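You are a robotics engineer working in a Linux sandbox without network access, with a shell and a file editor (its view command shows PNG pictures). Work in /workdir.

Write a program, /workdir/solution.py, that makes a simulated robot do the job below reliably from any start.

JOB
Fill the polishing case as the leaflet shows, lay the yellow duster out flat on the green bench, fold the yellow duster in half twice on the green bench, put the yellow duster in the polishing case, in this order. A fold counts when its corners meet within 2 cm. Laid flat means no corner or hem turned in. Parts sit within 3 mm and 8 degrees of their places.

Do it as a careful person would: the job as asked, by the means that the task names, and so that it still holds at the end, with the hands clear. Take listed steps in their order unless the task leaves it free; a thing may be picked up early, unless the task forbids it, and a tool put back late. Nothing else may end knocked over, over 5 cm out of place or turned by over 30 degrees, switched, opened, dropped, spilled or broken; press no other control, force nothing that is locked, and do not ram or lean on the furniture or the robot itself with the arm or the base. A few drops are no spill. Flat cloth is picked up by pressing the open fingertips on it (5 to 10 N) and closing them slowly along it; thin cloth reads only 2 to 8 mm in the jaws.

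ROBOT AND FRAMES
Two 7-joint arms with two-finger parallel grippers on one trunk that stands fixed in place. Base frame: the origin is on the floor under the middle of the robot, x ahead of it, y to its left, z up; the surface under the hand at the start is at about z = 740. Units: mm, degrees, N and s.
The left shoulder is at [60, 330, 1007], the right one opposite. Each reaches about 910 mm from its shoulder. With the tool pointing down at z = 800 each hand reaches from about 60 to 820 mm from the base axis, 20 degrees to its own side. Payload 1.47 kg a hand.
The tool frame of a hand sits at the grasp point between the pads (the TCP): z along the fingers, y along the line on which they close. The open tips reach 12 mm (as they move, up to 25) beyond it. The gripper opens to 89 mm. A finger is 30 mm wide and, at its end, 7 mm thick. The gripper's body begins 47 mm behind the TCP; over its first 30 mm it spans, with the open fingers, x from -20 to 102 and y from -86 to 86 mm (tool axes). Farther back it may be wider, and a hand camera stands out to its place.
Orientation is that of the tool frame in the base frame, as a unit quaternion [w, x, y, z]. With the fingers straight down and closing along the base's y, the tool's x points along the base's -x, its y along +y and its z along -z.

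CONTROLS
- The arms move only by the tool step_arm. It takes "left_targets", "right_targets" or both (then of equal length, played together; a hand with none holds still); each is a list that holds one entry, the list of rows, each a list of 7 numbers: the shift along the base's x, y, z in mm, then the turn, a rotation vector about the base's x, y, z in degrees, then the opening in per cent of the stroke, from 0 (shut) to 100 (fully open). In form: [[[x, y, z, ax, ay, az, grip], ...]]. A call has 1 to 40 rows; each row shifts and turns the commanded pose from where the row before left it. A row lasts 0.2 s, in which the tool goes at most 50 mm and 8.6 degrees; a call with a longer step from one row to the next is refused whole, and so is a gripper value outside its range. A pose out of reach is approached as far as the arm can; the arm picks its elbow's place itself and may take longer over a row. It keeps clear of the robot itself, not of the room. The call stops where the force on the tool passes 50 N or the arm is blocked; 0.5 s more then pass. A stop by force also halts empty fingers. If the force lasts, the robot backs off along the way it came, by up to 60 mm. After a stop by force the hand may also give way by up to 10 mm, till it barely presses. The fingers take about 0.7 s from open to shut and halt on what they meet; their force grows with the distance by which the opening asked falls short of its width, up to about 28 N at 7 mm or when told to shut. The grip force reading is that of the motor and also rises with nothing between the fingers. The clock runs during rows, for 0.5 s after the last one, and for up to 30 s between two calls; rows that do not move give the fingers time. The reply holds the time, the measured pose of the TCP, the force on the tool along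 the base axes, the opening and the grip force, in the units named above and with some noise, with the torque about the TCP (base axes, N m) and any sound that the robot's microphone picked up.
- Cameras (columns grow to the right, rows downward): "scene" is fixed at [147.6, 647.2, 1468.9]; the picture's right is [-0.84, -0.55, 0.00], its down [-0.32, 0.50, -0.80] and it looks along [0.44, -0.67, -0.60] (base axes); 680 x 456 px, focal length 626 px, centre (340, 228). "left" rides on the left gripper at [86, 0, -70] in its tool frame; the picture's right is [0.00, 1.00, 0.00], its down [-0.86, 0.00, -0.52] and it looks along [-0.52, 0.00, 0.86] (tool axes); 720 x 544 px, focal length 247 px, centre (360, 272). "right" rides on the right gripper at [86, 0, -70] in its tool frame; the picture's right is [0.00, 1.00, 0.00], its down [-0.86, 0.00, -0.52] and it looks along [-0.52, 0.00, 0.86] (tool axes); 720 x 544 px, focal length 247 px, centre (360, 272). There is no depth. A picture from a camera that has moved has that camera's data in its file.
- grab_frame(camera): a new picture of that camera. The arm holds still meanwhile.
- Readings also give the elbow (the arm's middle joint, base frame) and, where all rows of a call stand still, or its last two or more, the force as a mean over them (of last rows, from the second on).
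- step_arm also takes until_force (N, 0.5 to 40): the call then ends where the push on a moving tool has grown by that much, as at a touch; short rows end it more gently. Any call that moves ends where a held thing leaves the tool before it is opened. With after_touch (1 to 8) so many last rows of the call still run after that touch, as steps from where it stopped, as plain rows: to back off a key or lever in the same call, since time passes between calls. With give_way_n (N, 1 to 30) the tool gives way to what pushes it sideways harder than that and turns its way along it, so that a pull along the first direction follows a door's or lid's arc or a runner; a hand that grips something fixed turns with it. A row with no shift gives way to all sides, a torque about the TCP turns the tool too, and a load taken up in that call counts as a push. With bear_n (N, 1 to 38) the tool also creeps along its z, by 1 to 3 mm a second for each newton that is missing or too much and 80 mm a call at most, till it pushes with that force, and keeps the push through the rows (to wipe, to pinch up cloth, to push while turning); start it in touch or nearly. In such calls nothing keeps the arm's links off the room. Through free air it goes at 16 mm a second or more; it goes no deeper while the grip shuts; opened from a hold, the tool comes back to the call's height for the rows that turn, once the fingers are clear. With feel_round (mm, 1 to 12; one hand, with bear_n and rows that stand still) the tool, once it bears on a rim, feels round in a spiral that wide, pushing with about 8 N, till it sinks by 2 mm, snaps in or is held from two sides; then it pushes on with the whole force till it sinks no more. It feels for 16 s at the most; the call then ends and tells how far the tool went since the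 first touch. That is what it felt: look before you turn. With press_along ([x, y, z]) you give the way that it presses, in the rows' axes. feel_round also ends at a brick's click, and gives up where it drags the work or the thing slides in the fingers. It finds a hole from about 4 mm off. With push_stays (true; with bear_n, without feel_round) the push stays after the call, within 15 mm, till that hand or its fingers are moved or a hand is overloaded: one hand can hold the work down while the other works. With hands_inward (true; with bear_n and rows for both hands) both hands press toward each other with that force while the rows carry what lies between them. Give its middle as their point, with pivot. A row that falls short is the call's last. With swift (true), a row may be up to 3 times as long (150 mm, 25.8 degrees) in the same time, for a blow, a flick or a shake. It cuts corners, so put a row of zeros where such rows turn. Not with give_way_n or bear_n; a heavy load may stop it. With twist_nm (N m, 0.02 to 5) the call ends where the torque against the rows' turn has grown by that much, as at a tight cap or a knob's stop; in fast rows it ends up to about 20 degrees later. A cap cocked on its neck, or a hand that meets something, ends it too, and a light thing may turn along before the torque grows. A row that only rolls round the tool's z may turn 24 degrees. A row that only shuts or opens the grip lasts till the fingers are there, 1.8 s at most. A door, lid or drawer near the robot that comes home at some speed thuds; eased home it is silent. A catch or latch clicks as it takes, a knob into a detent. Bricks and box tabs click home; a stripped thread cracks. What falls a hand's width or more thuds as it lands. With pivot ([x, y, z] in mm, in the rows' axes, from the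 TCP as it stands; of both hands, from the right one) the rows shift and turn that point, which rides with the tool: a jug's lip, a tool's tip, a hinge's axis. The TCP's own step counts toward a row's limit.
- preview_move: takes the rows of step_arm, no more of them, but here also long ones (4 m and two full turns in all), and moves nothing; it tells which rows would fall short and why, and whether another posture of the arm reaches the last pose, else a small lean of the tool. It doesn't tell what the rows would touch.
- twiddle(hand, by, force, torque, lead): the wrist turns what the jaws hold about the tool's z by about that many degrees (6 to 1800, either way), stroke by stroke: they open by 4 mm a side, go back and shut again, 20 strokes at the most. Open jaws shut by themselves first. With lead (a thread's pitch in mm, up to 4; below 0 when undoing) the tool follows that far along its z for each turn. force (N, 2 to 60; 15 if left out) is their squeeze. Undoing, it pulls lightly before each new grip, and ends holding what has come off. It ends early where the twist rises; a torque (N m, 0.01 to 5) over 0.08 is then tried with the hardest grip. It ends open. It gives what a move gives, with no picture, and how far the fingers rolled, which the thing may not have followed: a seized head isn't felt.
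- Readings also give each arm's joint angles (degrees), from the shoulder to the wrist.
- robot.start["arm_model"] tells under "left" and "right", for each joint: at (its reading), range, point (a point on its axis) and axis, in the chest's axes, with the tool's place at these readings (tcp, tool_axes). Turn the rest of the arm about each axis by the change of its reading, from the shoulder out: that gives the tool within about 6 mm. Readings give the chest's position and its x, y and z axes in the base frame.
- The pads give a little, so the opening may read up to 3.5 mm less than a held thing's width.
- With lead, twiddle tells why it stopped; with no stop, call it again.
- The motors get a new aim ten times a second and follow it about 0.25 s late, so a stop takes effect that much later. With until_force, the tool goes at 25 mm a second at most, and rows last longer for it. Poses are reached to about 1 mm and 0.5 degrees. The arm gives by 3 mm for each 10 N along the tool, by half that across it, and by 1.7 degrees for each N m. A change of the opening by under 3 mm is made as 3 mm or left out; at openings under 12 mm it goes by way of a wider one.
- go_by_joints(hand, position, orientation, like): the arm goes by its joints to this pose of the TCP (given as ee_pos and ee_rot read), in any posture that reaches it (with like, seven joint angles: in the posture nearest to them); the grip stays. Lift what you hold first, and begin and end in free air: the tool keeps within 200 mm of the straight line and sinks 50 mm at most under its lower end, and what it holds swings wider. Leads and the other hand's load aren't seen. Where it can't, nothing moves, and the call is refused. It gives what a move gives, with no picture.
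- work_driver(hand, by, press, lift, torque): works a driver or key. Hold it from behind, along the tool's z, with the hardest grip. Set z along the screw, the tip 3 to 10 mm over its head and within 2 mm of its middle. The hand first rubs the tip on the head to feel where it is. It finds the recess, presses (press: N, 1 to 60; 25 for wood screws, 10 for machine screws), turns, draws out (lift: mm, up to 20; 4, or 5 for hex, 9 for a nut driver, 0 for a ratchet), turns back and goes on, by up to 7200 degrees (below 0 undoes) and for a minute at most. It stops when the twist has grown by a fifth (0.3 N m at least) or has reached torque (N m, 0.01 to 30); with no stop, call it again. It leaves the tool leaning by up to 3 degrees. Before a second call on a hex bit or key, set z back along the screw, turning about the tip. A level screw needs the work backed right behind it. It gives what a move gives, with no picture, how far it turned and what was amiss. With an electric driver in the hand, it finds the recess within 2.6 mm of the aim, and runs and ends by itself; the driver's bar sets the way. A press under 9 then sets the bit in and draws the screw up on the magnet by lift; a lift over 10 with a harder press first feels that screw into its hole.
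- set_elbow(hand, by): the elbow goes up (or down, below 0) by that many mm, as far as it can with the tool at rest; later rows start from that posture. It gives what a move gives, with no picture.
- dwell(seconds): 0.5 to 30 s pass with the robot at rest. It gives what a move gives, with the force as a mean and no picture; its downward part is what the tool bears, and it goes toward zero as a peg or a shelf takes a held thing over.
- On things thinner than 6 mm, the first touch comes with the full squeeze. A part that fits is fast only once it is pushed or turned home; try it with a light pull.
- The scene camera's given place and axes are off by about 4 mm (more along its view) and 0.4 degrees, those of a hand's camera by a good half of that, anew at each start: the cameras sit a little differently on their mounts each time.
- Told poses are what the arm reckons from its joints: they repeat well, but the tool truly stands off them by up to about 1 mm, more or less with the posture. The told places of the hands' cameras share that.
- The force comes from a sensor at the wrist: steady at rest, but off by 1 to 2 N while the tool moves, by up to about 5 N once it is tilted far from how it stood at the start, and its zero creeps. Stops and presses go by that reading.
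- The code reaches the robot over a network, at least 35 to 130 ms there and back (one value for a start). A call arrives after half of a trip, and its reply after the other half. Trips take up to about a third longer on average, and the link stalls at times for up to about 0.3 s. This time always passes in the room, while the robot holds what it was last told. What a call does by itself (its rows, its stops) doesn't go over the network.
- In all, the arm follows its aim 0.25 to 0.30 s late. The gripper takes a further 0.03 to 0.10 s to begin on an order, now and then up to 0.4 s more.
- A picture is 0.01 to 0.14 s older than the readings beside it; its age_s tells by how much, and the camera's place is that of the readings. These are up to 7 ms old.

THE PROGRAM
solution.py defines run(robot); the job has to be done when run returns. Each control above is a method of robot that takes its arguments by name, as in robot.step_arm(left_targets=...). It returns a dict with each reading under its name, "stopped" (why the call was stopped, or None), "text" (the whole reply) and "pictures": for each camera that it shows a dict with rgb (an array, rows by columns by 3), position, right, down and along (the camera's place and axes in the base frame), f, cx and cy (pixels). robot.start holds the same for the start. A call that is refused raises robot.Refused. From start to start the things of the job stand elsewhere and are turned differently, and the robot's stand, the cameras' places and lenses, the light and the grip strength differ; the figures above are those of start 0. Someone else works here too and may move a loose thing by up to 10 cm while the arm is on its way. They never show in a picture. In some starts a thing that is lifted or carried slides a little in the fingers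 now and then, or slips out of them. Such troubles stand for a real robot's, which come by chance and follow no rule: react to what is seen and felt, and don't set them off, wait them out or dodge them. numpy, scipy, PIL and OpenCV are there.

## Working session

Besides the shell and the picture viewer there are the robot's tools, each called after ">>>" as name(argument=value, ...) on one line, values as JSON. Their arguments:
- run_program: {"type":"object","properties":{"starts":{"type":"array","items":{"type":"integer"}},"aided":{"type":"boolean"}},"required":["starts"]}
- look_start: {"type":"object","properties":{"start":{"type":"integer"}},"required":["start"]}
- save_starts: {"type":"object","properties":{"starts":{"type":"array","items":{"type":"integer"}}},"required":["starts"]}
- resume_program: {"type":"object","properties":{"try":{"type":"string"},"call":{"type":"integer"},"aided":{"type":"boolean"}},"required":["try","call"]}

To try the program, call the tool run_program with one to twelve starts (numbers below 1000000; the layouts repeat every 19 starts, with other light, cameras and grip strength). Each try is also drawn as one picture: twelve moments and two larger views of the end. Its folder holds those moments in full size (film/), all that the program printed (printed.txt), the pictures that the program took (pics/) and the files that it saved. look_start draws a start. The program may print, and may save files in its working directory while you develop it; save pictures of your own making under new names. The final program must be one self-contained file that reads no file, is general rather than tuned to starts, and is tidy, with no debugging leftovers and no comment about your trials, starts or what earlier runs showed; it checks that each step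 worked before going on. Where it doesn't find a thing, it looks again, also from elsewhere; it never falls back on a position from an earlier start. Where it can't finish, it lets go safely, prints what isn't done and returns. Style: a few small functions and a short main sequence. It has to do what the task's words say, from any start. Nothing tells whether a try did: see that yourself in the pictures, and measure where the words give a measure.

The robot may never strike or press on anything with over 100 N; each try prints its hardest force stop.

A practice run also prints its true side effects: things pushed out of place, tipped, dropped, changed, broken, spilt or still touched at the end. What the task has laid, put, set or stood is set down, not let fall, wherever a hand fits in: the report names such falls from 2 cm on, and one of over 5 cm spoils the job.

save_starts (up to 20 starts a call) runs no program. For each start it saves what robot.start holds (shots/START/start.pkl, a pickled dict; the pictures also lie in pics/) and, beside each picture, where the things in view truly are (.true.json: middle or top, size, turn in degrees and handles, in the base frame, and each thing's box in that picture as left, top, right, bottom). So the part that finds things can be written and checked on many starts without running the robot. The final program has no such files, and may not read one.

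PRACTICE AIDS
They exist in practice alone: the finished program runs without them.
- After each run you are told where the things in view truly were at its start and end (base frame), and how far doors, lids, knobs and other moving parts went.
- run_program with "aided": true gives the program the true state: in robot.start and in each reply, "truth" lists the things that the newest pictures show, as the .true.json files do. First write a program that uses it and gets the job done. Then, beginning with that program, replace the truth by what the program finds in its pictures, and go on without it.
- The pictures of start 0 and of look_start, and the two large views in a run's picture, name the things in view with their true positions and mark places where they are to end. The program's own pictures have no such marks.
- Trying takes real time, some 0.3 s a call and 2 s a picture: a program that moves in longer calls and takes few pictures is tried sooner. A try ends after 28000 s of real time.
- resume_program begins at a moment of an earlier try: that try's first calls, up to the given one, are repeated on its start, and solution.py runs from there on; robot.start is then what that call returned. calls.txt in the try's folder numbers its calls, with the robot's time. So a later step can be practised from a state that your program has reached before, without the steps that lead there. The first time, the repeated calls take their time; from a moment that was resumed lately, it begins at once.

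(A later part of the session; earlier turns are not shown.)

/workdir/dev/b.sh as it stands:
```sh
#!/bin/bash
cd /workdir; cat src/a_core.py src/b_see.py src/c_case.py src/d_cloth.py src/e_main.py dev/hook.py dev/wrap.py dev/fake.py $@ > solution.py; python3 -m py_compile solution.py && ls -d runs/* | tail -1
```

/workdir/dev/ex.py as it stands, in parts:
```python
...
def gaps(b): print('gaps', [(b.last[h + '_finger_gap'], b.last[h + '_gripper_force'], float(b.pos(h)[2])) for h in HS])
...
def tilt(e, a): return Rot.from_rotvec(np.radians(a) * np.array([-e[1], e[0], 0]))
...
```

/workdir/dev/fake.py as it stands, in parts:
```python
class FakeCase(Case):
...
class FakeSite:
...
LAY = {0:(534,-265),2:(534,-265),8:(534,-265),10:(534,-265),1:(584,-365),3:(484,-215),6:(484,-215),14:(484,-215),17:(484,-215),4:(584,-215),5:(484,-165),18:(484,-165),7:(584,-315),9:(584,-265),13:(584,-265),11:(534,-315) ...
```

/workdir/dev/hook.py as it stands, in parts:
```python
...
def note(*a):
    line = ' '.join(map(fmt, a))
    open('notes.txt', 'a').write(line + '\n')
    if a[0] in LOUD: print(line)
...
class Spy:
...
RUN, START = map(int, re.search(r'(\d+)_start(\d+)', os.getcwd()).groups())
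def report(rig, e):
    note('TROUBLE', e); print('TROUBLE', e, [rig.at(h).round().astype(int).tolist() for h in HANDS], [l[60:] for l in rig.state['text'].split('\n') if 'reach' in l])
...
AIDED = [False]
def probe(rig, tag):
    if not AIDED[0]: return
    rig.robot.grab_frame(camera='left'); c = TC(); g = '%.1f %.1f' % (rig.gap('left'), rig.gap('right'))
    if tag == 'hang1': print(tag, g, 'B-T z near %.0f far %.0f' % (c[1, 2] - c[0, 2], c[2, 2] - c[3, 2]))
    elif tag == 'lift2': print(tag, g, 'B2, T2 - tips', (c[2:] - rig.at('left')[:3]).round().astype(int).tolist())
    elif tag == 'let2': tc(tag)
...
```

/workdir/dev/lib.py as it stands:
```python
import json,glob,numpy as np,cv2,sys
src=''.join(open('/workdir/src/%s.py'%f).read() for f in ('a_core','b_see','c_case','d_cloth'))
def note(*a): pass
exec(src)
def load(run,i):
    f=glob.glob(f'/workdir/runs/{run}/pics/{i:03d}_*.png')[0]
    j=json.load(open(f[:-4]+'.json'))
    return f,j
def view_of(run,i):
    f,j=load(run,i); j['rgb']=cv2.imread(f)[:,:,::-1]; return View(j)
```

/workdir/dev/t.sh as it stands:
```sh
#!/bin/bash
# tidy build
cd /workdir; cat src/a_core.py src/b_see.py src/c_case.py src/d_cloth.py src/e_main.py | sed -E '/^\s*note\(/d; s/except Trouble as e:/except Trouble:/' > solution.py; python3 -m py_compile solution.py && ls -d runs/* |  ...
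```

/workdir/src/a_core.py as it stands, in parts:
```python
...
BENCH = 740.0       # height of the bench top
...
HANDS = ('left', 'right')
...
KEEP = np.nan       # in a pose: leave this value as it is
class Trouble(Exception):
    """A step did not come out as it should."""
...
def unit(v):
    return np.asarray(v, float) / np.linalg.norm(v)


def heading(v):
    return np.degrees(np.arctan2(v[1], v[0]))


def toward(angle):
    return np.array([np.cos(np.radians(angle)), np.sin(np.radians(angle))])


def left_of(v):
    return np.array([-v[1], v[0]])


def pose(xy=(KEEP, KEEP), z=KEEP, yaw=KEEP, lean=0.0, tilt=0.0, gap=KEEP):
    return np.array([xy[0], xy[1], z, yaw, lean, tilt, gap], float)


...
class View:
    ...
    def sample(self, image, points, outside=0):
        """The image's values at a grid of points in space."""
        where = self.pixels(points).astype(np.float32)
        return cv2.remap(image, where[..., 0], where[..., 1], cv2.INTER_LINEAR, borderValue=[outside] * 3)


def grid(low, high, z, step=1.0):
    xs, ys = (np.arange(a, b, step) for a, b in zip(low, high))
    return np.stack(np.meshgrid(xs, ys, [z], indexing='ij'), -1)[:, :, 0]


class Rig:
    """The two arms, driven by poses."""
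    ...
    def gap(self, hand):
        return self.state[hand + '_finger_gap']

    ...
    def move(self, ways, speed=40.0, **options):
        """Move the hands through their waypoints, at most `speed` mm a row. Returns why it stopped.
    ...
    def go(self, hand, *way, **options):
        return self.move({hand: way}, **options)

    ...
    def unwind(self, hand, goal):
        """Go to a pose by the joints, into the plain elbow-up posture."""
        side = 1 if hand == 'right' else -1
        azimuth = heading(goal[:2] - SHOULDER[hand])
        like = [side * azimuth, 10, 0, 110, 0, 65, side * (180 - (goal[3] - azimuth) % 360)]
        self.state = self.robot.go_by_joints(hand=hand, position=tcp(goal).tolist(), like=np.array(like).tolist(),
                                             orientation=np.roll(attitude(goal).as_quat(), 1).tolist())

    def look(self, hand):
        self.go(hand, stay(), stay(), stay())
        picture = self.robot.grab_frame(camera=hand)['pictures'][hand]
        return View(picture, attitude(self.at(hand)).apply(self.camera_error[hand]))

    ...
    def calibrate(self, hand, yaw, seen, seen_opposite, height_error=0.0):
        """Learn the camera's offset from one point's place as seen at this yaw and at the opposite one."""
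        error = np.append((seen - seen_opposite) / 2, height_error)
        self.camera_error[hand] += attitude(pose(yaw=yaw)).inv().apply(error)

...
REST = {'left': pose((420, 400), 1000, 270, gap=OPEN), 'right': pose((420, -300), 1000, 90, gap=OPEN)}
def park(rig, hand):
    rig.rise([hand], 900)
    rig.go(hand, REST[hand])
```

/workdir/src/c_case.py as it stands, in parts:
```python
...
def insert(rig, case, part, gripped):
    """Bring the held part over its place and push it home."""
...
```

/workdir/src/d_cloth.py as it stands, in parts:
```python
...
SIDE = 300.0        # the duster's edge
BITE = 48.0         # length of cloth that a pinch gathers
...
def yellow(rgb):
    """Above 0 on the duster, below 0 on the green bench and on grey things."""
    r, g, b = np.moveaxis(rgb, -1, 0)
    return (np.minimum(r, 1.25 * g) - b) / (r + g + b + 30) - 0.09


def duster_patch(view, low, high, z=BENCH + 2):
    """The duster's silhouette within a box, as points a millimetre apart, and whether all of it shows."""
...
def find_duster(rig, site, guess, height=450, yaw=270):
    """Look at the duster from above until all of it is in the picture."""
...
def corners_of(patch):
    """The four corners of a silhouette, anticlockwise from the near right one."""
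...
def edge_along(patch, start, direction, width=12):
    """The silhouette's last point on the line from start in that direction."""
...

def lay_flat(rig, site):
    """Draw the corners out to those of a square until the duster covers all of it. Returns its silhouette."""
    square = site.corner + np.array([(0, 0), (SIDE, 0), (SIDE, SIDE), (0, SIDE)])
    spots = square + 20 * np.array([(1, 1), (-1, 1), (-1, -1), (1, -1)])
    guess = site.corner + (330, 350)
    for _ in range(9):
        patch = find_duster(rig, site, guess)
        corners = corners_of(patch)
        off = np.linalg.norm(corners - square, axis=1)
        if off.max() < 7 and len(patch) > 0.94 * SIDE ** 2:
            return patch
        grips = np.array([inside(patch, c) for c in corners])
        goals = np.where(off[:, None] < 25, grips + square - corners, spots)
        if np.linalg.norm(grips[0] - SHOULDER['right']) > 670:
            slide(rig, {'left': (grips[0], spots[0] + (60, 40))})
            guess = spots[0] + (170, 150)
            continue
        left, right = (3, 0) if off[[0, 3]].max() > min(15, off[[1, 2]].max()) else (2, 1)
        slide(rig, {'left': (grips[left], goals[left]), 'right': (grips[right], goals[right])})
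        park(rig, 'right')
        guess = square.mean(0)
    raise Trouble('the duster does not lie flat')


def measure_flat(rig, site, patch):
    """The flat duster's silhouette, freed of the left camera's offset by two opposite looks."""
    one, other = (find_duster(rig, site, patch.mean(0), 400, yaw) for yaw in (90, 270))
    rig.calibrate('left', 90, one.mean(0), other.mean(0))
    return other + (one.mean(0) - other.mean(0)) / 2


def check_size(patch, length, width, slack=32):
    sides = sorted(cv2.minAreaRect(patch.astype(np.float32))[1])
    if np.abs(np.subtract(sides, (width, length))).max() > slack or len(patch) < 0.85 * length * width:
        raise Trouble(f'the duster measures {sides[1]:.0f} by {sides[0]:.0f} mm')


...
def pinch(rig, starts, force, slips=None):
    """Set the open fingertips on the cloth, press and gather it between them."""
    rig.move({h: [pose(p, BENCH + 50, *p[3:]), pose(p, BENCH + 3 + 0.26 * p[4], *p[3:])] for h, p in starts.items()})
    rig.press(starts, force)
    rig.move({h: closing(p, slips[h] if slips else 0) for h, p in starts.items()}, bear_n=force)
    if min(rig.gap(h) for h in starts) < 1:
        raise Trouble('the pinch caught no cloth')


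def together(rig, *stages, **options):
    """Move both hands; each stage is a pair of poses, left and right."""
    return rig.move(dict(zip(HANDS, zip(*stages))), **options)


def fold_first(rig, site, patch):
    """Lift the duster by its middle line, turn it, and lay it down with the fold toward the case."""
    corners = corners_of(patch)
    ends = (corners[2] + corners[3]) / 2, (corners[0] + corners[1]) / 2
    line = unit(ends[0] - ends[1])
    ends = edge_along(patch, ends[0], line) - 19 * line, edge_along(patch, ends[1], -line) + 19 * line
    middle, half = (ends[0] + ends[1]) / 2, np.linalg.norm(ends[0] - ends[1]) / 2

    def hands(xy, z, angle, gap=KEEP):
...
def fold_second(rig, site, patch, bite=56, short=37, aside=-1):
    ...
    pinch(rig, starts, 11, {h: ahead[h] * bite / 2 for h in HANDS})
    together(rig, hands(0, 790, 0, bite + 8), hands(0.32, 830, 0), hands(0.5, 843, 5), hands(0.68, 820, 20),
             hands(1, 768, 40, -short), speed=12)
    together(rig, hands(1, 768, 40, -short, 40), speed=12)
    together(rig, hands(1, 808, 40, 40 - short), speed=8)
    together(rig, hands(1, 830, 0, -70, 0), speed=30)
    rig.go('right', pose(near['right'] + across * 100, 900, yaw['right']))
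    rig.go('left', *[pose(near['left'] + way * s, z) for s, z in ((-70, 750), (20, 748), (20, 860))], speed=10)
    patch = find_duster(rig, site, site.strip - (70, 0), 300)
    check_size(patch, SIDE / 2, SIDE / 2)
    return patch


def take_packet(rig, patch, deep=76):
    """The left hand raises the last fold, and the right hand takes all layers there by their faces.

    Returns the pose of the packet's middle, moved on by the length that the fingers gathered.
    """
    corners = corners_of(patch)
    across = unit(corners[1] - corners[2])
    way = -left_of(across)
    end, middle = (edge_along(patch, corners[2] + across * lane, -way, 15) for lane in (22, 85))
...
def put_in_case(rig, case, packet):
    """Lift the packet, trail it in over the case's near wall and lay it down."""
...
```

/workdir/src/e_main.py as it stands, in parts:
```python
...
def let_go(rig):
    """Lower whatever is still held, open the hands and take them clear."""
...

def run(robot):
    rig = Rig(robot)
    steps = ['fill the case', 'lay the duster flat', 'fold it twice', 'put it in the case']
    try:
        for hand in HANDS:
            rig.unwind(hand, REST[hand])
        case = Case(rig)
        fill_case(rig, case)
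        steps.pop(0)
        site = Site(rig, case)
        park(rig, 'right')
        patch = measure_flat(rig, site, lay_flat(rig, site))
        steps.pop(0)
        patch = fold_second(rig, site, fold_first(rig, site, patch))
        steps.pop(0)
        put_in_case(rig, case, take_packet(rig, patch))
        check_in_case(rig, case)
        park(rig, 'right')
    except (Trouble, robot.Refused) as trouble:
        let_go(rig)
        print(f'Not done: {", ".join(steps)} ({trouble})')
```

>>> run_program(starts=[40,54,4,1], aided=true)

```text
start 40: the program ran to its end; ended at 133 s after 66 calls; force stops 0; side effects: lk duster is still touched; picture: runs/133_start40/film.png
truly, at the start (base frame, mm): white compound bar middle [389.0, -290.0, 783.0], turned 0.0 degrees; red compound bar middle [366.0, -218.0, 783.0], turned 150.0 degrees; blue compound bar middle [371.0, -341.0, 783.0], turned 42.0 degrees; hard buffing wheel middle [327.0, -404.0, 758.0], turned 8.0 degrees; yellow duster middle [691.0, 271.0, 753.0], its own corners [[583.0, 189.0, 741.0], [800.0, 207.0, 741.0], [787.0, 363.0, 741.0], [585.0, 349.0, 741.0]], 39% lying open; green bench top [695.0, -192.0, 740.0], turned -90.0 degrees; polishing case top [534.0, -218.0, 758.0], turned -90.0 degrees; polishing case middle [534.0, -265.0, 779.0], turned -90.0 degrees; polishing board middle [492.0, -265.0, 746.0], turned -90.0 degrees
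truly, at the end (base frame, mm): white compound bar middle [389.0, -293.0, 783.0], turned 1.0 degrees; red compound bar middle [366.0, -221.0, 783.0], turned 150.0 degrees; blue compound bar middle [372.0, -344.0, 783.0], turned 42.0 degrees; hard buffing wheel middle [328.0, -406.0, 758.0], turned 5.0 degrees; yellow duster middle [498.0, 18.0, 747.0], its own corners [[343.0, 82.0, 742.0], [349.0, 77.0, 741.0], [595.0, 89.0, 767.0], [595.0, 86.0, 773.0]], 47% lying open; polishing case top [534.0, -220.0, 758.0], turned -90.0 degrees; polishing leaflet middle [838.0, -98.0, 873.0], turned -75.0 degrees; polishing board middle [492.0, -267.0, 746.0], turned -90.0 degrees; polishing case middle [534.0, -267.0, 779.0], turned -90.0 degrees
ssssflat seen-true [[1, 0], [3, 1], [0, 2], [-1, 0]] area 1.00
pinch 2.5 2.5; size [161.0, 320.0] 1.04 fold1 bottom-top near (5, -6) far (3, 6) len 303
pinch 6.5 2.5; TROUBLE the left hand did not get there: stopped in row 4 (right hand): the held thing left the tool; the commanded pose is now the measured one
TROUBLE the left hand did not get there: stopped in row 4 (right hand): the held thing left the tool; the commanded pose is now the measured one [[594, 71, 770, 273, 3, -2, 0], [609, -37, 768, 93, 14, 1, 0]] []

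start 54: the program ran to its end; ended at 154 s after 74 calls; force stops 0; side effects: none; picture: runs/133_start54/film.png
truly, at the start (base frame, mm): white compound bar middle [254.0, -163.0, 783.0], turned -33.0 degrees; red compound bar middle [274.0, -208.0, 783.0], turned -90.0 degrees; blue compound bar middle [259.0, -423.0, 783.0], turned -118.0 degrees; hard buffing wheel middle [269.0, -290.0, 762.0], turned 18.0 degrees; yellow duster middle [614.0, 292.0, 753.0], its own corners [[521.0, 194.0, 741.0], [732.0, 246.0, 741.0], [694.0, 398.0, 741.0], [498.0, 352.0, 741.0]], 40% lying open; green bench top [595.0, -192.0, 740.0], turned -90.0 degrees; polishing case top [434.0, -217.0, 758.0], turned -90.0 degrees; polishing case middle [434.0, -265.0, 779.0], turned -90.0 degrees; polishing board middle [392.0, -265.0, 746.0], turned -90.0 degrees; polishing leaflet middle [685.0, -280.0, 873.0], turned -97.0 degrees
truly, at the end (base frame, mm): white compound bar middle [254.0, -168.0, 783.0], turned -33.0 degrees; red compound bar middle [274.0, -213.0, 783.0], turned -90.0 degrees; blue compound bar middle [261.0, -428.0, 783.0], turned -118.0 degrees; hard buffing wheel middle [270.0, -295.0, 762.0], turned 19.0 degrees; yellow duster middle [363.0, 10.0, 744.0], its own corners [[284.0, 75.0, 742.0], [290.0, 68.0, 741.0], [291.0, 76.0, 747.0], [285.0, 73.0, 745.0]], 28% lying open; green bench top [595.0, -192.0, 740.0], turned -90.0 degrees; polishing case top [434.0, -224.0, 758.0], turned -89.0 degrees; polishing board middle [393.0, -269.0, 746.0], turned -90.0 degrees; polishing case middle [435.0, -272.0, 779.0], turned -89.0 degrees; polishing leaflet middle [685.0, -280.0, 873.0], turned -97.0 degrees
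ssssflat seen-true [[0, -3], [1, -1], [-1, -1], [-1, -2]] area 1.00
pinch 2.0 2.0; size [161.0, 319.0] 1.04 fold1 bottom-top near (3, -8) far (3, 6) len 302
pinch 4.0 4.8; size [162.0, 166.0] 1.11 fold2 spread 10 T1,T2,B2 - B1 [[-6, 7, 1], [-5, 5, 4], [1, 8, 6]]

start 4: the program ran to its end; ended at 153 s after 74 calls; force stops 0; side effects: none; picture: runs/133_start4/film.png
truly, at the start (base frame, mm): white compound bar middle [398.0, -209.0, 783.0], turned -22.0 degrees; red compound bar middle [407.0, -101.0, 783.0], turned 65.0 degrees; blue compound bar middle [426.0, -266.0, 783.0], turned -4.0 degrees; hard buffing wheel middle [404.0, -334.0, 762.0], turned -163.0 degrees; yellow duster middle [706.0, 368.0, 753.0], its own corners [[589.0, 299.0, 741.0], [807.0, 291.0, 741.0], [812.0, 448.0, 741.0], [611.0, 458.0, 741.0]], 39% lying open; green bench top [745.0, -142.0, 740.0], turned -90.0 degrees; polishing case top [584.0, -167.0, 758.0], turned -90.0 degrees; polishing board middle [542.0, -215.0, 746.0], turned -90.0 degrees; polishing case middle [584.0, -215.0, 779.0], turned -90.0 degrees
truly, at the end (base frame, mm): white compound bar middle [401.0, -220.0, 783.0], turned -20.0 degrees; red compound bar middle [409.0, -119.0, 783.0], turned 42.0 degrees; blue compound bar middle [430.0, -277.0, 783.0], turned -2.0 degrees; hard buffing wheel middle [410.0, -345.0, 762.0], turned -162.0 degrees; yellow duster middle [436.0, 28.0, 747.0], its own corners [[344.0, 75.0, 740.0], [362.0, 87.0, 741.0], [354.0, 69.0, 759.0], [347.0, 66.0, 745.0]], 26% lying open; green bench top [745.0, -142.0, 740.0], turned -90.0 degrees; polishing case top [586.0, -174.0, 758.0], turned -88.0 degrees; polishing board middle [545.0, -223.0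, 746.0], turned -88.0 degrees; polishing case middle [587.0, -222.0, 779.0], turned -88.0 degrees; polishing leaflet middle [857.0, -187.0, 873.0], turned -88.0 degrees
ssssflat seen-true [[0, 2], [0, 3], [0, 1], [-1, 1]] area 0.99
pinch 2.0 2.3; size [164.0, 327.0] 1.05 fold1 bottom-top near (16, 16) far (16, -3) len 303
pinch 3.2 2.9; size [153.0, 169.0] 0.99 fold2 spread 27 T1,T2,B2 - B1 [[-18, -12, -1], [-15, -21, 4], [-8, -18, 18]]

start 1: the program ran to its end; ended at 164 s after 82 calls; force stops 0; side effects: lk duster is still touched; picture: runs/133_start1/film.png
truly, at the start (base frame, mm): white compound bar middle [390.0, -189.0, 771.0], turned -172.0 degrees; red compound bar middle [431.0, -245.0, 783.0], turned -28.0 degrees; blue compound bar middle [379.0, -531.0, 771.0], turned -52.0 degrees; hard buffing wheel middle [423.0, -460.0, 762.0], turned -90.0 degrees; yellow duster middle [714.0, 233.0, 753.0], its own corners [[601.0, 157.0, 741.0], [819.0, 162.0, 741.0], [814.0, 319.0, 741.0], [613.0, 317.0, 741.0]], 40% lying open; green bench top [745.0, -292.0, 740.0], turned -90.0 degrees; polishing case top [584.0, -318.0, 758.0], turned -90.0 degrees; polishing case middle [584.0, -365.0, 779.0], turned -90.0 degrees; polishing board middle [542.0, -365.0, 746.0], turned -90.0 degrees
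truly, at the end (base frame, mm): white compound bar middle [390.0, -189.0, 771.0], turned -172.0 degrees; red compound bar middle [431.0, -245.0, 783.0], turned -28.0 degrees; blue compound bar middle [379.0, -531.0, 771.0], turned -52.0 degrees; hard buffing wheel middle [423.0, -460.0, 762.0], turned -90.0 degrees; yellow duster middle [539.0, 20.0, 742.0], its own corners [[375.0, 77.0, 742.0], [378.0, 69.0, 741.0], [678.0, 106.0, 741.0], [677.0, 100.0, 742.0]], 54% lying open; green bench top [745.0, -292.0, 740.0], turned -90.0 degrees; polishing case top [584.0, -318.0, 758.0], turned -90.0 degrees; polishing board middle [542.0, -365.0, 746.0], turned -90.0 degrees; polishing case middle [584.0, -365.0, 779.0], turned -90.0 degrees; polishing leaflet middle [878.0, -342.0, 873.0], turned -88.0 degrees
truly, parts that move: brown carton right bottom flap turns from 90 (shut) to 0 (open) degrees: -0 at the start, -0 to -0 on the way, -0 at the end
sssssssflat seen-true [[0, -2], [1, 1], [-1, -1], [-2, -3]] area 0.99
pinch 2.3 1.9; TROUBLE the left hand did not get there: out of reach
TROUBLE the left hand did not get there: out of reach [[682, -43, 747, 188, 0, 0, 30], [420, -84, 746, 188, 0, 0, 30]] ['w 6 (row 6: the arm is stretched; short by 4.0 mm and 0.0 degrees)']
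```

```bash
cd /workdir; tail -6 runs/133_start40/joints.txt | sed -E 's/ \[[-0-9]+( [-0-9]+){6}\]//g'; ls runs/133_start40/film; python3 - <<'E'
import cv2,glob,numpy as np
fs=sorted(glob.glob('runs/133_start40/film/*.png'))
print([cv2.imread(f).shape for f in fs[-3:]])
E
```

```text
119 look [505 30 970] g88.7 | [404 -100 984] g30.4 
125 fold_second [634 112 885] g56.1 | [652 -78 884] g56.4 
127 pinch [636 72 767] g56.1 | [649 -38 770] g56.4 
128 pinch [636 71 762] g57.4 | [651 -36 764] g57.7 
130 pinch [611 69 766] g6.5 | [625 -38 767] g2.5 
133 fold_second [595 72 794] g4.0 | [609 -43 792] g0.9 stopped in row 4 (right hand): the held thing left the tool; the commanded pose is now the measured one
00_0s.png
01_11s.png
02_21s.png
03_34s.png
04_46s.png
05_59s.png
06_64s.png
07_81s.png
08_99s.png
09_113s.png
10_119s.png
11_133s.png
[(400, 640, 3), (400, 640, 3), (400, 640, 3)]
```

View /workdir/runs/133_start40/film.png

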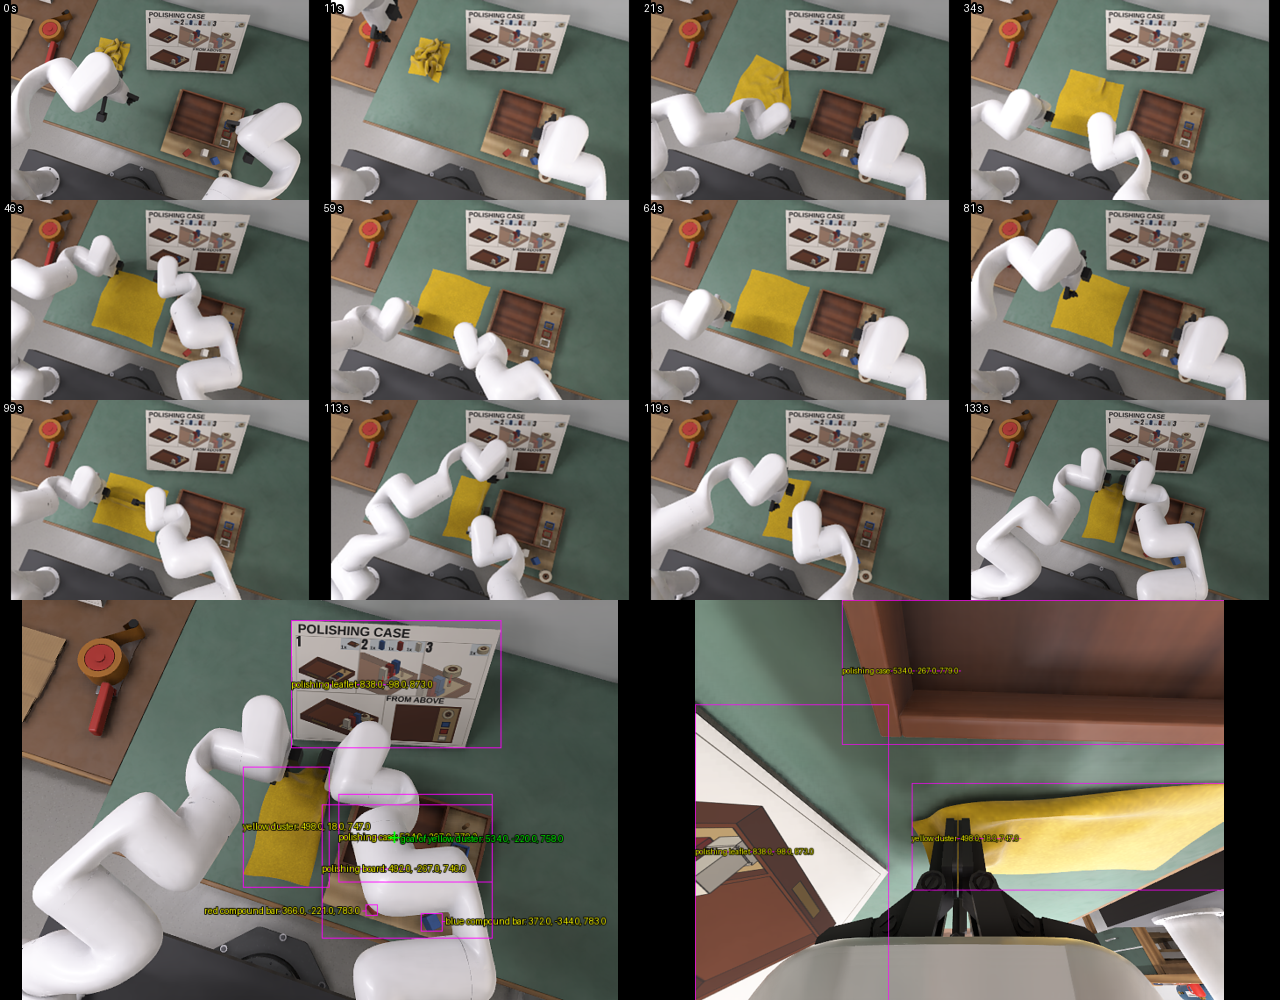

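```bash
cd /workdir; python3 - <<'E'
s=open('src/d_cloth.py').read()
a=s.index('def fold_first('); b=s.index('def take_packet(')
new='''def fold_first(rig, site):
    """Lift the flat duster by its middle line, turn it, and lay it down with the fold toward the case."""
    patch = measure_flat(rig, site, lay_flat(rig, site))
    corners = corners_of(patch)
    ends = (corners[2] + corners[3]) / 2, (corners[0] + corners[1]) / 2
    line = unit(ends[0] - ends[1])
    ends = edge_along(patch, ends[0], line) - 19 * line, edge_along(patch, ends[1], -line) + 19 * line
    middle, half = (ends[0] + ends[1]) / 2, np.linalg.norm(ends[0] - ends[1]) / 2

    def hands(xy, z, angle, gap=KEEP, tilt=0):
        return [pose(xy + side * half * toward(angle), z, angle + 180, 0, tilt * (side < 0), gap) for side in (1, -1)]

    start, angle = heading(line), 8.0
    across = -left_of(toward(angle))
    crease = site.strip + 75 * across
    hang = crease - 230 * across
    for hand, over in zip(HANDS, hands(middle, 940, start)):
        rig.unwind(hand, over)
    together(rig, hands(middle, 900, start, BITE))
    if not all(1 < gap < 3.6 for gap in pinch(rig, dict(zip(HANDS, hands(middle, BENCH, start, BITE))), 7)):
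        raise Trouble('the pinch did not raise one clean ridge')
    together(rig, *[hands(middle + (hang - middle) * k, 905, start + (angle - start) * k)
                    for k in np.linspace(0, 1, 6)], speed=20)
    together(rig, *[hands(crease - across * s, z, angle, tilt=tilt) for s, z, tilt in
                    ((230, 905, 0), (230, 892, 0), (120, 870, 0), (30, 800, -20), (0, 758, -25))], speed=30)
    together(rig, hands(crease, 758, angle, 40, -25), speed=15)
    together(rig, hands(crease + across * 15, 820, angle, tilt=-15), speed=30)
    together(rig, [pose(site.strip + (60, 130), 960, 270), pose(site.strip + (-100, -150), 960, 100)])


def shows_duster(view, spots):
    return np.max(view.sample(yellow(view.rgb), np.insert([spots], 2, BENCH, axis=2))) > 0.1


def fold_second(rig, site, bite=56, short=37, aside=-1):
    """Take the strip's far end, both layers, and lay it over on the near end."""
    patch = find_duster(rig, site, site.strip, 300)
    check_size(patch, SIDE, SIDE / 2)
    corners = corners_of(patch)
    way = unit(corners[3] - corners[2])
    across = left_of(way)
    width = (edge_along(patch, corners[2] + way * 30, across) - corners[2]) @ across
    lanes = {'left': 25, 'right': width - 22}
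    far = {h: edge_along(patch, corners[2] + across * lanes[h], -way, 15) for h in HANDS}
    near = {h: edge_along(patch, corners[3] + across * lanes[h], way) for h in HANDS}
    yaw = {'left': heading(across), 'right': heading(-across)}
    lean, ahead = {'left': 0, 'right': 10}, {'left': -1, 'right': 1}

    def hands(share, z, tilt, more=0.0, gap=KEEP, spread=5):
        """Poses at that share of the way, `more` mm further on, pointing back by tilt."""
        return [pose(far[h] + (near[h] + across * aside - far[h]) * share + way * more, z,
                     yaw[h], lean[h] + spread, -tilt * ahead[h], gap) for h in HANDS]

    starts = dict(zip(HANDS, hands(0, BENCH, 0, bite / 2 - 3, bite, 0)))
    starts['left'][5] = -1.9
    for hand, p in starts.items():
        rig.unwind(hand, pose(p[:2] - toward(p[3]) * 100, 940, p[3]))
    rig.move({h: [pose(p[:2] - toward(p[3]) * 40, 860, *p[3:])] for h, p in starts.items()})
    pinch(rig, starts, 11, {h: ahead[h] * bite / 2 for h in HANDS})
    try:
        together(rig, hands(0, 790, 0, bite + 8), hands(0.32, 830, 0), speed=12)
        probe(rig, 'lift2')
        if min(map(rig.gap, HANDS)) < 1 or shows_duster(rig.look('left'), [far[h] + way * 15 for h in HANDS]):
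            raise Trouble('the hands do not hold both layers')
    except Trouble:
        together(rig, hands(0, 775, 0, 45), hands(0, 750, 0, 25), hands(0, 750, 0, 25, 40), hands(0, 790, 0, 0), speed=10)
        together(rig, hands(0, 790, 0, 80, 0), hands(0, 745, 0, 80), hands(0, 745, 0, -10), hands(0, 860, 0), speed=12)
        raise
    together(rig, hands(0.5, 843, 5), hands(0.68, 820, 20), hands(1, 768, 40, -short), speed=12)
    together(rig, hands(1, 768, 40, -short, 40), speed=12)
    together(rig, hands(1, 808, 40, 40 - short), speed=8)
    together(rig, hands(1, 830, 0, -70, 0), speed=30)
    rig.go('right', pose(near['right'] + across * 100, 900, yaw['right']))
    rig.go('left', *[pose(near['left'] + way * s, z) for s, z in ((-70, 750), (20, 748), (20, 860))], speed=10)


'''
s=s[:a]+new+s[b:]
s=s.replace('''    """Set the open fingertips on the cloth, press and gather it between them."""''','''    """Set the open fingertips on the cloth, press and gather it between them. Returns the jaws' gaps."""''')
s=s.replace('''    if min(rig.gap(h) for h in starts) < 1:
        raise Trouble('the pinch caught no cloth')
''','''    return [rig.gap(h) for h in starts]
''')
s=s.replace('''def take_packet(rig, patch, deep=76):''','''def take_packet(rig, site, deep=76):''')
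s=s.replace('''    corners = corners_of(patch)
    across = unit(corners[1] - corners[2])''','''    patch = find_duster(rig, site, site.strip - (70, 0), 300)
    check_size(patch, SIDE / 2, SIDE / 2)
    corners = corners_of(patch)
    across = unit(corners[1] - corners[2])''')
s=s.replace('''    rig.calibrate('left', 90, one.mean(0), other.mean(0))''','''    rig.calibrate('left', 90, one.mean(0), other.mean(0))''')
s=s.replace('''def lay_flat(rig, site):''','''def lay_flat(rig, site):''')
open('src/d_cloth.py','w').write(s)
s=open('src/e_main.py').read()
s=s.replace('''def run(robot):''','''def attempt(step, rig, *things):
    """Do a step that checks itself, and begin it anew where it goes wrong."""
    for _ in range(3):
        try:
            return step(rig, *things)
        except Trouble as e:
            note('TROUBLE', e)
            let_go(rig)
            for hand in HANDS:
                park(rig, hand)
    return step(rig, *things)


def run(robot):''')
s=s.replace('''        patch = measure_flat(rig, site, lay_flat(rig, site))
        steps.pop(0)
        patch = fold_second(rig, site, fold_first(rig, site, patch))
        steps.pop(0)
        put_in_case(rig, case, take_packet(rig, patch))''','''        lay_flat(rig, site)
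        steps.pop(0)
        attempt(fold_first, rig, site)
        attempt(fold_second, rig, site)
        steps.pop(0)
        put_in_case(rig, case, take_packet(rig, site))''')
open('src/e_main.py','w').write(s)
E
sed -i 's/\/^\\s\*note\\(\/d/\/^\\s*(note|probe|delta)\\(\/d/' dev/t.sh; cat dev/t.sh | tail -1
cat > dev/x_c.py <<'E'
def run(robot):
    rig = Rig(Spy(robot)); AIDED[0] = 'truth' in robot.start
    case = FakeCase(*LAY[START % 19]); site = FakeSite(case)
    try:
        for h in HANDS: rig.unwind(h, REST[h])
        attempt(fold_first, rig, site)
        attempt(fold_second, rig, site)
        check_size(find_duster(rig, site, site.strip - (70, 0), 300), 150, 150)
    except Trouble as e: report(rig, e)
E
dev/b.sh dev/x_c.py
```

```text
cd /workdir; cat src/a_core.py src/b_see.py src/c_case.py src/d_cloth.py src/e_main.py | sed -E '/^\s*(note|probe|delta)\(/d; s/except Trouble as e:/except Trouble:/' > solution.py; python3 -m py_compile solution.py && ls -d runs/* | tail -1
runs/133_start54
```

>>> run_program(starts=[40,54,4,1], aided=true)

```text
start 40: the program ran to its end; ended at 148 s after 69 calls; force stops 0; side effects: none; picture: runs/134_start40/film.png
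truly, at the start (base frame, mm): white compound bar middle [389.0, -290.0, 783.0], turned 0.0 degrees; red compound bar middle [366.0, -218.0, 783.0], turned 150.0 degrees; blue compound bar middle [371.0, -341.0, 783.0], turned 42.0 degrees; hard buffing wheel middle [327.0, -404.0, 758.0], turned 8.0 degrees; yellow duster middle [691.0, 271.0, 753.0], its own corners [[583.0, 189.0, 741.0], [800.0, 207.0, 741.0], [787.0, 363.0, 741.0], [585.0, 349.0, 741.0]], 39% lying open; green bench top [695.0, -192.0, 740.0], turned -90.0 degrees; polishing case top [534.0, -218.0, 758.0], turned -90.0 degrees; polishing case middle [534.0, -265.0, 779.0], turned -90.0 degrees; polishing board middle [492.0, -265.0, 746.0], turned -90.0 degrees
truly, at the end (base frame, mm): white compound bar middle [389.0, -290.0, 783.0], turned 0.0 degrees; red compound bar middle [366.0, -218.0, 783.0], turned 150.0 degrees; blue compound bar middle [371.0, -341.0, 783.0], turned 42.0 degrees; hard buffing wheel middle [327.0, -404.0, 758.0], turned 8.0 degrees; yellow duster middle [416.0, 21.0, 744.0], its own corners [[331.0, 82.0, 742.0], [342.0, 79.0, 741.0], [340.0, 82.0, 745.0], [335.0, 82.0, 744.0]], 28% lying open; green bench top [695.0, -192.0, 740.0], turned -90.0 degrees; polishing case top [534.0, -218.0, 758.0], turned -90.0 degrees; polishing board middle [492.0, -265.0, 746.0], turned -90.0 degrees; polishing case middle [534.0, -265.0, 779.0], turned -90.0 degrees; polishing leaflet middle [838.0, -98.0, 873.0], turned -75.0 degrees
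sssflat seen-true [[2, -1], [2, 0], [0, 3], [0, 0]] area 1.00
pinch 2.5 2.5; size [163.0, 325.0] 1.05 fold1 bottom-top near (8, -5) far (6, -3) len 303
pinch 6.5 4.7; lift2 6.5 4.0 B2, T2 - tips [[-1, 20, -4], [-1, 23, 3]]
size [160.0, 164.0] 1.09 fold2 spread 11 T1,T2,B2 - B1 [[-11, 3, 1], [-7, 3, 3], [-2, 3, 4]]

start 54: the program ran to its end; ended at 146 s after 77 calls; force stops 0; side effects: none; picture: runs/134_start54/film.png
truly, at the start (base frame, mm): white compound bar middle [254.0, -163.0, 783.0], turned -33.0 degrees; red compound bar middle [274.0, -208.0, 783.0], turned -90.0 degrees; blue compound bar middle [259.0, -423.0, 783.0], turned -118.0 degrees; hard buffing wheel middle [269.0, -290.0, 762.0], turned 18.0 degrees; yellow duster middle [614.0, 292.0, 753.0], its own corners [[521.0, 194.0, 741.0], [732.0, 246.0, 741.0], [694.0, 398.0, 741.0], [498.0, 352.0, 741.0]], 40% lying open; green bench top [595.0, -192.0, 740.0], turned -90.0 degrees; polishing case top [434.0, -217.0, 758.0], turned -90.0 degrees; polishing case middle [434.0, -265.0, 779.0], turned -90.0 degrees; polishing board middle [392.0, -265.0, 746.0], turned -90.0 degrees; polishing leaflet middle [685.0, -280.0, 873.0], turned -97.0 degrees
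truly, at the end (base frame, mm): white compound bar middle [254.0, -163.0, 783.0], turned -33.0 degrees; red compound bar middle [274.0, -208.0, 783.0], turned -90.0 degrees; blue compound bar middle [259.0, -423.0, 783.0], turned -118.0 degrees; hard buffing wheel middle [269.0, -290.0, 762.0], turned 18.0 degrees; yellow duster middle [365.0, 21.0, 745.0], its own corners [[283.0, 80.0, 741.0], [295.0, 77.0, 741.0], [295.0, 78.0, 764.0], [278.0, 79.0, 744.0]], 28% lying open; green bench top [595.0, -192.0, 740.0], turned -90.0 degrees; polishing case top [434.0, -217.0, 758.0], turned -90.0 degrees; polishing board middle [392.0, -265.0, 746.0], turned -90.0 degrees; polishing case middle [434.0, -265.0, 779.0], turned -90.0 degrees
ssssflat seen-true [[1, -4], [2, -2], [0, -2], [0, -3]] area 1.00
pinch 2.4 2.4; size [160.0, 316.0] 1.03 fold1 bottom-top near (9, -7) far (10, -6) len 303
pinch 3.2 12.8; lift2 2.8 11.6 B2, T2 - tips [[-2, 21, -2], [-2, 21, 35]]
TROUBLE the left hand did not get there: out of reach
TROUBLE the left hand did not get there: out of reach
TROUBLE the left hand did not get there: out of reach [[301, 59, 789, 276, 5, 40, 65], [318, -46, 940, 96, 15, -40, 65]] ["w 1 (row 1: the arm would meet the robot's body; short by 37.0 mm and 0.0 degrees)"]

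start 4: the program ran to its end; ended at 184 s after 96 calls; force stops 0; side effects: none; picture: runs/134_start4/film.png
truly, at the start (base frame, mm): white compound bar middle [398.0, -209.0, 783.0], turned -22.0 degrees; red compound bar middle [407.0, -101.0, 783.0], turned 65.0 degrees; blue compound bar middle [426.0, -266.0, 783.0], turned -4.0 degrees; hard buffing wheel middle [404.0, -334.0, 762.0], turned -163.0 degrees; yellow duster middle [706.0, 368.0, 753.0], its own corners [[589.0, 299.0, 741.0], [807.0, 291.0, 741.0], [812.0, 448.0, 741.0], [611.0, 458.0, 741.0]], 39% lying open; green bench top [745.0, -142.0, 740.0], turned -90.0 degrees; polishing case top [584.0, -167.0, 758.0], turned -90.0 degrees; polishing board middle [542.0, -215.0, 746.0], turned -90.0 degrees; polishing case middle [584.0, -215.0, 779.0], turned -90.0 degrees
truly, at the end (base frame, mm): white compound bar middle [398.0, -209.0, 783.0], turned -22.0 degrees; red compound bar middle [407.0, -106.0, 783.0], turned 50.0 degrees; blue compound bar middle [426.0, -266.0, 783.0], turned -4.0 degrees; hard buffing wheel middle [404.0, -334.0, 762.0], turned -163.0 degrees; yellow duster middle [448.0, 59.0, 745.0], its own corners [[366.0, 120.0, 741.0], [375.0, 116.0, 741.0], [365.0, 112.0, 747.0], [360.0, 113.0, 746.0]], 28% lying open; green bench top [745.0, -142.0, 740.0], turned -90.0 degrees; polishing case top [584.0, -167.0, 758.0], turned -90.0 degrees; polishing board middle [542.0, -215.0, 746.0], turned -90.0 degrees; polishing case middle [584.0, -215.0, 779.0], turned -90.0 degrees
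ssssssflat seen-true [[0, 2], [0, 2], [-1, 1], [-1, 0]] area 0.99
pinch 2.3 2.3; size [161.0, 322.0] 1.03 fold1 bottom-top near (6, -5) far (7, -4) len 302
pinch 4.9 4.9; lift2 4.3 3.6 B2, T2 - tips [[-2, 20, -3], [-1, 22, 2]]
size [162.0, 169.0] 1.12 fold2 spread 16 T1,T2,B2 - B1 [[-9, 4, 0], [-15, -3, 5], [-10, -4, 6]]

start 1: the program ran to its end; ended at 161 s after 78 calls; force stops 0; side effects: none; picture: runs/134_start1/film.png
truly, at the start (base frame, mm): white compound bar middle [390.0, -189.0, 771.0], turned -172.0 degrees; red compound bar middle [431.0, -245.0, 783.0], turned -28.0 degrees; blue compound bar middle [379.0, -531.0, 771.0], turned -52.0 degrees; hard buffing wheel middle [423.0, -460.0, 762.0], turned -90.0 degrees; yellow duster middle [714.0, 233.0, 753.0], its own corners [[601.0, 157.0, 741.0], [819.0, 162.0, 741.0], [814.0, 319.0, 741.0], [613.0, 317.0, 741.0]], 40% lying open; green bench top [745.0, -292.0, 740.0], turned -90.0 degrees; polishing case top [584.0, -318.0, 758.0], turned -90.0 degrees; polishing case middle [584.0, -365.0, 779.0], turned -90.0 degrees; polishing board middle [542.0, -365.0, 746.0], turned -90.0 degrees
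truly, at the end (base frame, mm): white compound bar middle [390.0, -189.0, 771.0], turned -172.0 degrees; red compound bar middle [431.0, -245.0, 783.0], turned -28.0 degrees; blue compound bar middle [379.0, -531.0, 771.0], turned -52.0 degrees; hard buffing wheel middle [423.0, -460.0, 762.0], turned -90.0 degrees; yellow duster middle [451.0, 19.0, 744.0], its own corners [[378.0, 80.0, 741.0], [384.0, 73.0, 740.0], [364.0, 78.0, 744.0], [367.0, 87.0, 744.0]], 30% lying open; green bench top [745.0, -292.0, 740.0], turned -90.0 degrees; polishing case top [584.0, -318.0, 758.0], turned -90.0 degrees; polishing board middle [542.0, -365.0, 746.0], turned -90.0 degrees; polishing case middle [584.0, -365.0, 779.0], turned -90.0 degrees
truly, parts that move: brown carton right bottom flap turns from 90 (shut) to 0 (open) degrees: -0 at the start, -0 to -0 on the way, -0 at the end
ssssflat seen-true [[1, -3], [0, -1], [-2, -1], [-2, -3]] area 0.99
pinch 2.3 2.3; size [161.0, 322.0] 1.04 fold1 bottom-top near (5, -8) far (6, -5) len 303
pinch 6.5 3.0; lift2 4.6 2.3 B2, T2 - tips [[-1, 21, -3], [-1, 26, 3]]
size [161.0, 169.0] 1.11 fold2 spread 22 T1,T2,B2 - B1 [[-6, 7, 1], [-17, 14, 4], [-20, 5, 4]]
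```

```bash
cd /workdir; cat dev/fold2_mid.py; grep -l "def fold_second" runs/*/solution.py | head -3; for r in $(ls -d runs/0[4-8]*); do if grep -q "middle line\|fold2_mid\|strip by its middle" $r/solution.py 2>/dev/null; then :; fi; done; ls -la --time-style=full-iso dev/fold2_mid.py dev/fold2_edge.py; ls -ld --time-style=full-iso runs/0[5-8]* | awk '{print substr($7,1,5),$9}' | tr '\n' ' '
```

```text
def fold_second(rig, site, patch):
    corners = corners_of(patch)
    way = unit(corners[3] - corners[2])
    across = left_of(way)
    middle = corners.mean(0) + way * P['shift2']
    hem, crease = edge_along(patch, middle, -across), edge_along(patch, middle, across)
    spots = hem + across * P['lane'], crease - across * P['laner']
    yaws, leans = (heading(across), heading(-across)), (P['leanl'], P['leanr'])

    def hands(s, z, gap=KEEP):
        return [pose(p + way * s, z, yaw, lean, gap=gap) for p, yaw, lean in zip(spots, yaws, leans)]

    left, right = hands(0, BENCH, BITE)
    left[6], left[2] = P['G'], BENCH + P['hover']
    together(rig, [pose(p[:2] - toward(p[3]) * 40, 830, *p[3:]) for p in (left, right)])
    rig.go('left', left)
    pinch(rig, {'right': right}, 7)
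    probe(rig, 'arch')
    rig.go('left', *[pose(z=BENCH + P['zc'], lean=KEEP, gap=g) for g in (P['G'], 42, 34, 26, 18, 0, 0, 0)])
    probe(rig, 'pinched2')
    together(rig, hands(0, 800), speed=12)
    probe(rig, 'lift2')
    together(rig, hands(0, 905), hands(P['way2'][0][0] + P['end2'], 905), speed=15)
    probe(rig, 'hang2')
    together(rig, *[hands(s + P['end2'], z) for s, z in P['way2']], speed=15)
    probe(rig, 'down2')
    together(rig, hands(P['end2'], P['way2'][-1][1], 50), speed=15)
    together(rig, hands(P['end2'] - 10, 830), speed=30)
    rig.go('right', pose(spots[1] + across * 100, 900, yaws[1]))


runs/045_start9/solution.py
runs/046_start9/solution.py
runs/047_start0/solution.py
-rw-r--r-- 1 agent agent 2137 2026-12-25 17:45:46.022807735 +0000 dev/fold2_edge.py
-rw-r--r-- 1 agent agent 1418 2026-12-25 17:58:06.914215405 +0000 dev/fold2_mid.py
16:46 runs/050_start5 16:48 runs/051_start5 16:52 runs/052_start5 16:59 runs/053_start0 17:00 runs/053_start1 17:01 runs/053_start5 17:07 runs/054_start5 17:13 runs/055_start0 17:18 runs/056_start1 17:21 runs/057_start5 17:22 runs/058_start5 17:23 runs/059_start5 17:24 runs/060_start5 17:28 runs/061_start5 17:32 runs/062_start5 17:35 runs/063_start0 17:42 runs/064_start5 17:45 runs/065_start0 17:46 runs/066_start0 17:49 runs/067_start0 17:53 runs/068_start0 17:55 runs/069_start5 18:00 runs/070_start5 18:03 runs/071_start1 18:04 runs/072_start0 18:07 runs/073_start0 18:08 runs/074_start0 18:10 runs/075_start0 18:11 runs/076_start0 18:18 runs/077_start19 18:18 runs/077_start20 18:17 runs/077_start21 18:17 runs/077_start22 18:18 runs/077_start23 18:17 runs/077_start24 18:17 runs/077_start25 18:17 runs/077_start26 18:18 runs/077_start27 18:17 runs/077_start28 18:19 runs/078_start32 18:19 runs/078_start35 18:19 runs/078_start36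 18:19 runs/078_start37 18:32 runs/079_start19 18:38 runs/080_start19 18:39 runs/080_start32 18:46 runs/081_start19 18:46 runs/081_start27 18:50 runs/081_start35 18:59 runs/082_start35 19:02 runs/083_start35 19:11 runs/084_start19 19:13 runs/084_start23 19:12 runs/084_start35 19:15 runs/084_start37 19:32 runs/085_start37 19:34 runs/086_start37 19:37 runs/087_start37 19:41 runs/088_start37 19:42 runs/089_start37 
```

```bash
cd /workdir; for r in runs/05[1-9]* runs/06* runs/07[0-6]*; do echo "${r#runs/}: $(grep -v '^\s*$' $r/printed.txt | grep -i 'arch\|pinched2\|lift2\|hang2\|down2\|fold2' | tr '\n' ';' | tr -d ' ' | cut -c1-330)"; done | grep -v ': $' | head -24
```

```text
053_start1: hang22.31.9spread58T1,T2,B2-B1[[-10,-51,-25],[13,-36,-4],[22,-31,-30]];down22.31.9spread74T1,T2,B2-B1[[-26,-53,0],[48,-50,0],[-25,-49,0]];fold2spread77T1,T2,B2-B1[[-28,-52,0],[49,-51,0],[-24,-50,0]];
053_start5: hang22.02.9spread44T1,T2,B2-B1[[-4,-34,-5],[31,-27,17],[3,-7,-1]];down22.02.9spread120T1,T2,B2-B1[[-5,-32,0],[112,-42,-1],[7,-9,0]];fold2spread121T1,T2,B2-B1[[-4,-32,0],[113,-42,-1],[8,-9,0]];
054_start5: hang22.34.4spread57T1,T2,B2-B1[[3,53,21],[10,50,26],[30,28,-8]];down22.34.4spread68T1,T2,B2-B1[[13,67,-1],[38,49,-1],[-12,18,-1]];fold2spread69T1,T2,B2-B1[[15,67,-1],[40,47,-1],[-10,18,-1]];
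055_start0: hang22.42.8spread64T1,T2,B2-B1[[2,26,11],[6,20,18],[24,-27,-18]];down22.42.8spread78T1,T2,B2-B1[[7,37,0],[40,12,0],[-22,-35,0]];fold2spread80T1,T2,B2-B1[[10,37,0],[41,11,0],[-22,-36,0]];
061_start5: lift21.62.0B2z750.0T2z803.0nearendmoved[41.0,20.0,-1.0];
062_start5: lift24.82.9B2z779.0T2z780.0nearendmoved[49.0,8.0,0.0];fold2spread24T1,T2,B2-B1[[-8,11,0],[-23,5,6],[-19,2,7]];
063_start0: lift25.22.0B2z779.0T2z782.0nearendmoved[45.0,19.0,0.0];fold2spread23T1,T2,B2-B1[[-10,9,1],[-14,-6,6],[-10,-12,10]];
065_start0: fold2spread90T1,T2,B2-B1[[-16,12,0],[69,41,0],[55,40,1]];
067_start0: hang23.62.4spread40T1,T2,B2-B1[[-18,15,2],[12,17,28],[14,2,-4]];fold2spread84T1,T2,B2-B1[[-5,19,0],[74,-9,0],[3,-7,0]];
068_start0: hang22.82.0spread50T1,T2,B2-B1[[-9,29,24],[17,5,25],[16,-8,2]];fold2spread52T1,T2,B2-B1[[16,33,0],[43,-1,0],[18,-19,0]];
070_start5: lift27.510.8B2,T2-tips[[-4,16,-5],[3,21,15]]nearendmoved[-4.0,-3.0,0.0];fold2spread25T1,T2,B2-B1[[-10,8,1],[9,13,7],[12,8,13]];
071_start1: lift24.610.6B2,T2-tips[[-1,23,-3],[-1,27,3]]nearendmoved[-2.0,-4.0,0.0];fold2spread20T1,T2,B2-B1[[-8,12,0],[7,18,3],[12,15,3]];
072_start0: lift24.012.0B2,T2-tips[[-2,16,-2],[-2,22,3]]nearendmoved[-3.0,-2.0,0.0];fold2spread17T1,T2,B2-B1[[-7,12,0],[1,12,4],[7,7,8]];
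```

```bash
cd /workdir; cat > dev/rp.py <<'E'
# rectified duster pictures: rp.py run:idx,... (idx counts back from the last picture)
exec(open('/workdir/dev/lib.py').read())
ims=[]
for a in sys.argv[1].split(','):
    run,k=a.split(':'); run=glob.glob(f'/workdir/runs/{run}*')[0].split('/')[-1]
    fs=[f for f in sorted(glob.glob(f'/workdir/runs/{run}/pics/*.png')) if '/000_' not in f]
    i=int(fs[int(k)].split('/')[-1][:3]); v=view_of(run,i)
    p,_=duster_patch(v,v.origin[:2]-400,v.origin[:2]+400); c=(p.min(0)+p.max(0))/2; R=float(sys.argv[2]) if len(sys.argv)>2 else 105
    g=grid(c-R,c+R,742,2*R/400)[:400,:400]
    im=np.ascontiguousarray(v.sample(v.rgb,g)[::-1,::-1,::-1]).astype(np.uint8); cv2.putText(im,f'{run} {i}',(5,14),0,0.5,(0,0,255),1); ims.append(im)
cols=min(len(ims),3)
while len(ims)%cols: ims.append(ims[0]*0)
cv2.imwrite('/workdir/dev/a.png',np.vstack([np.hstack(ims[i:i+cols]) for i in range(0,len(ims),cols)]))
E
python3 dev/rp.py 134_start1:-1,134_start4/:-1,134_start40:-1 2>&1 | tail -1 || true; sed -i "s#run=glob.glob(f'/workdir/runs/{run}\*')\[0\].split('/')\[-1\]#run=run.replace('_','_start')#" dev/rp.py; python3 dev/rp.py 134_1:-1,134_4:-1,134_40:-1
```

```text
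IndexError: list index out of range
```

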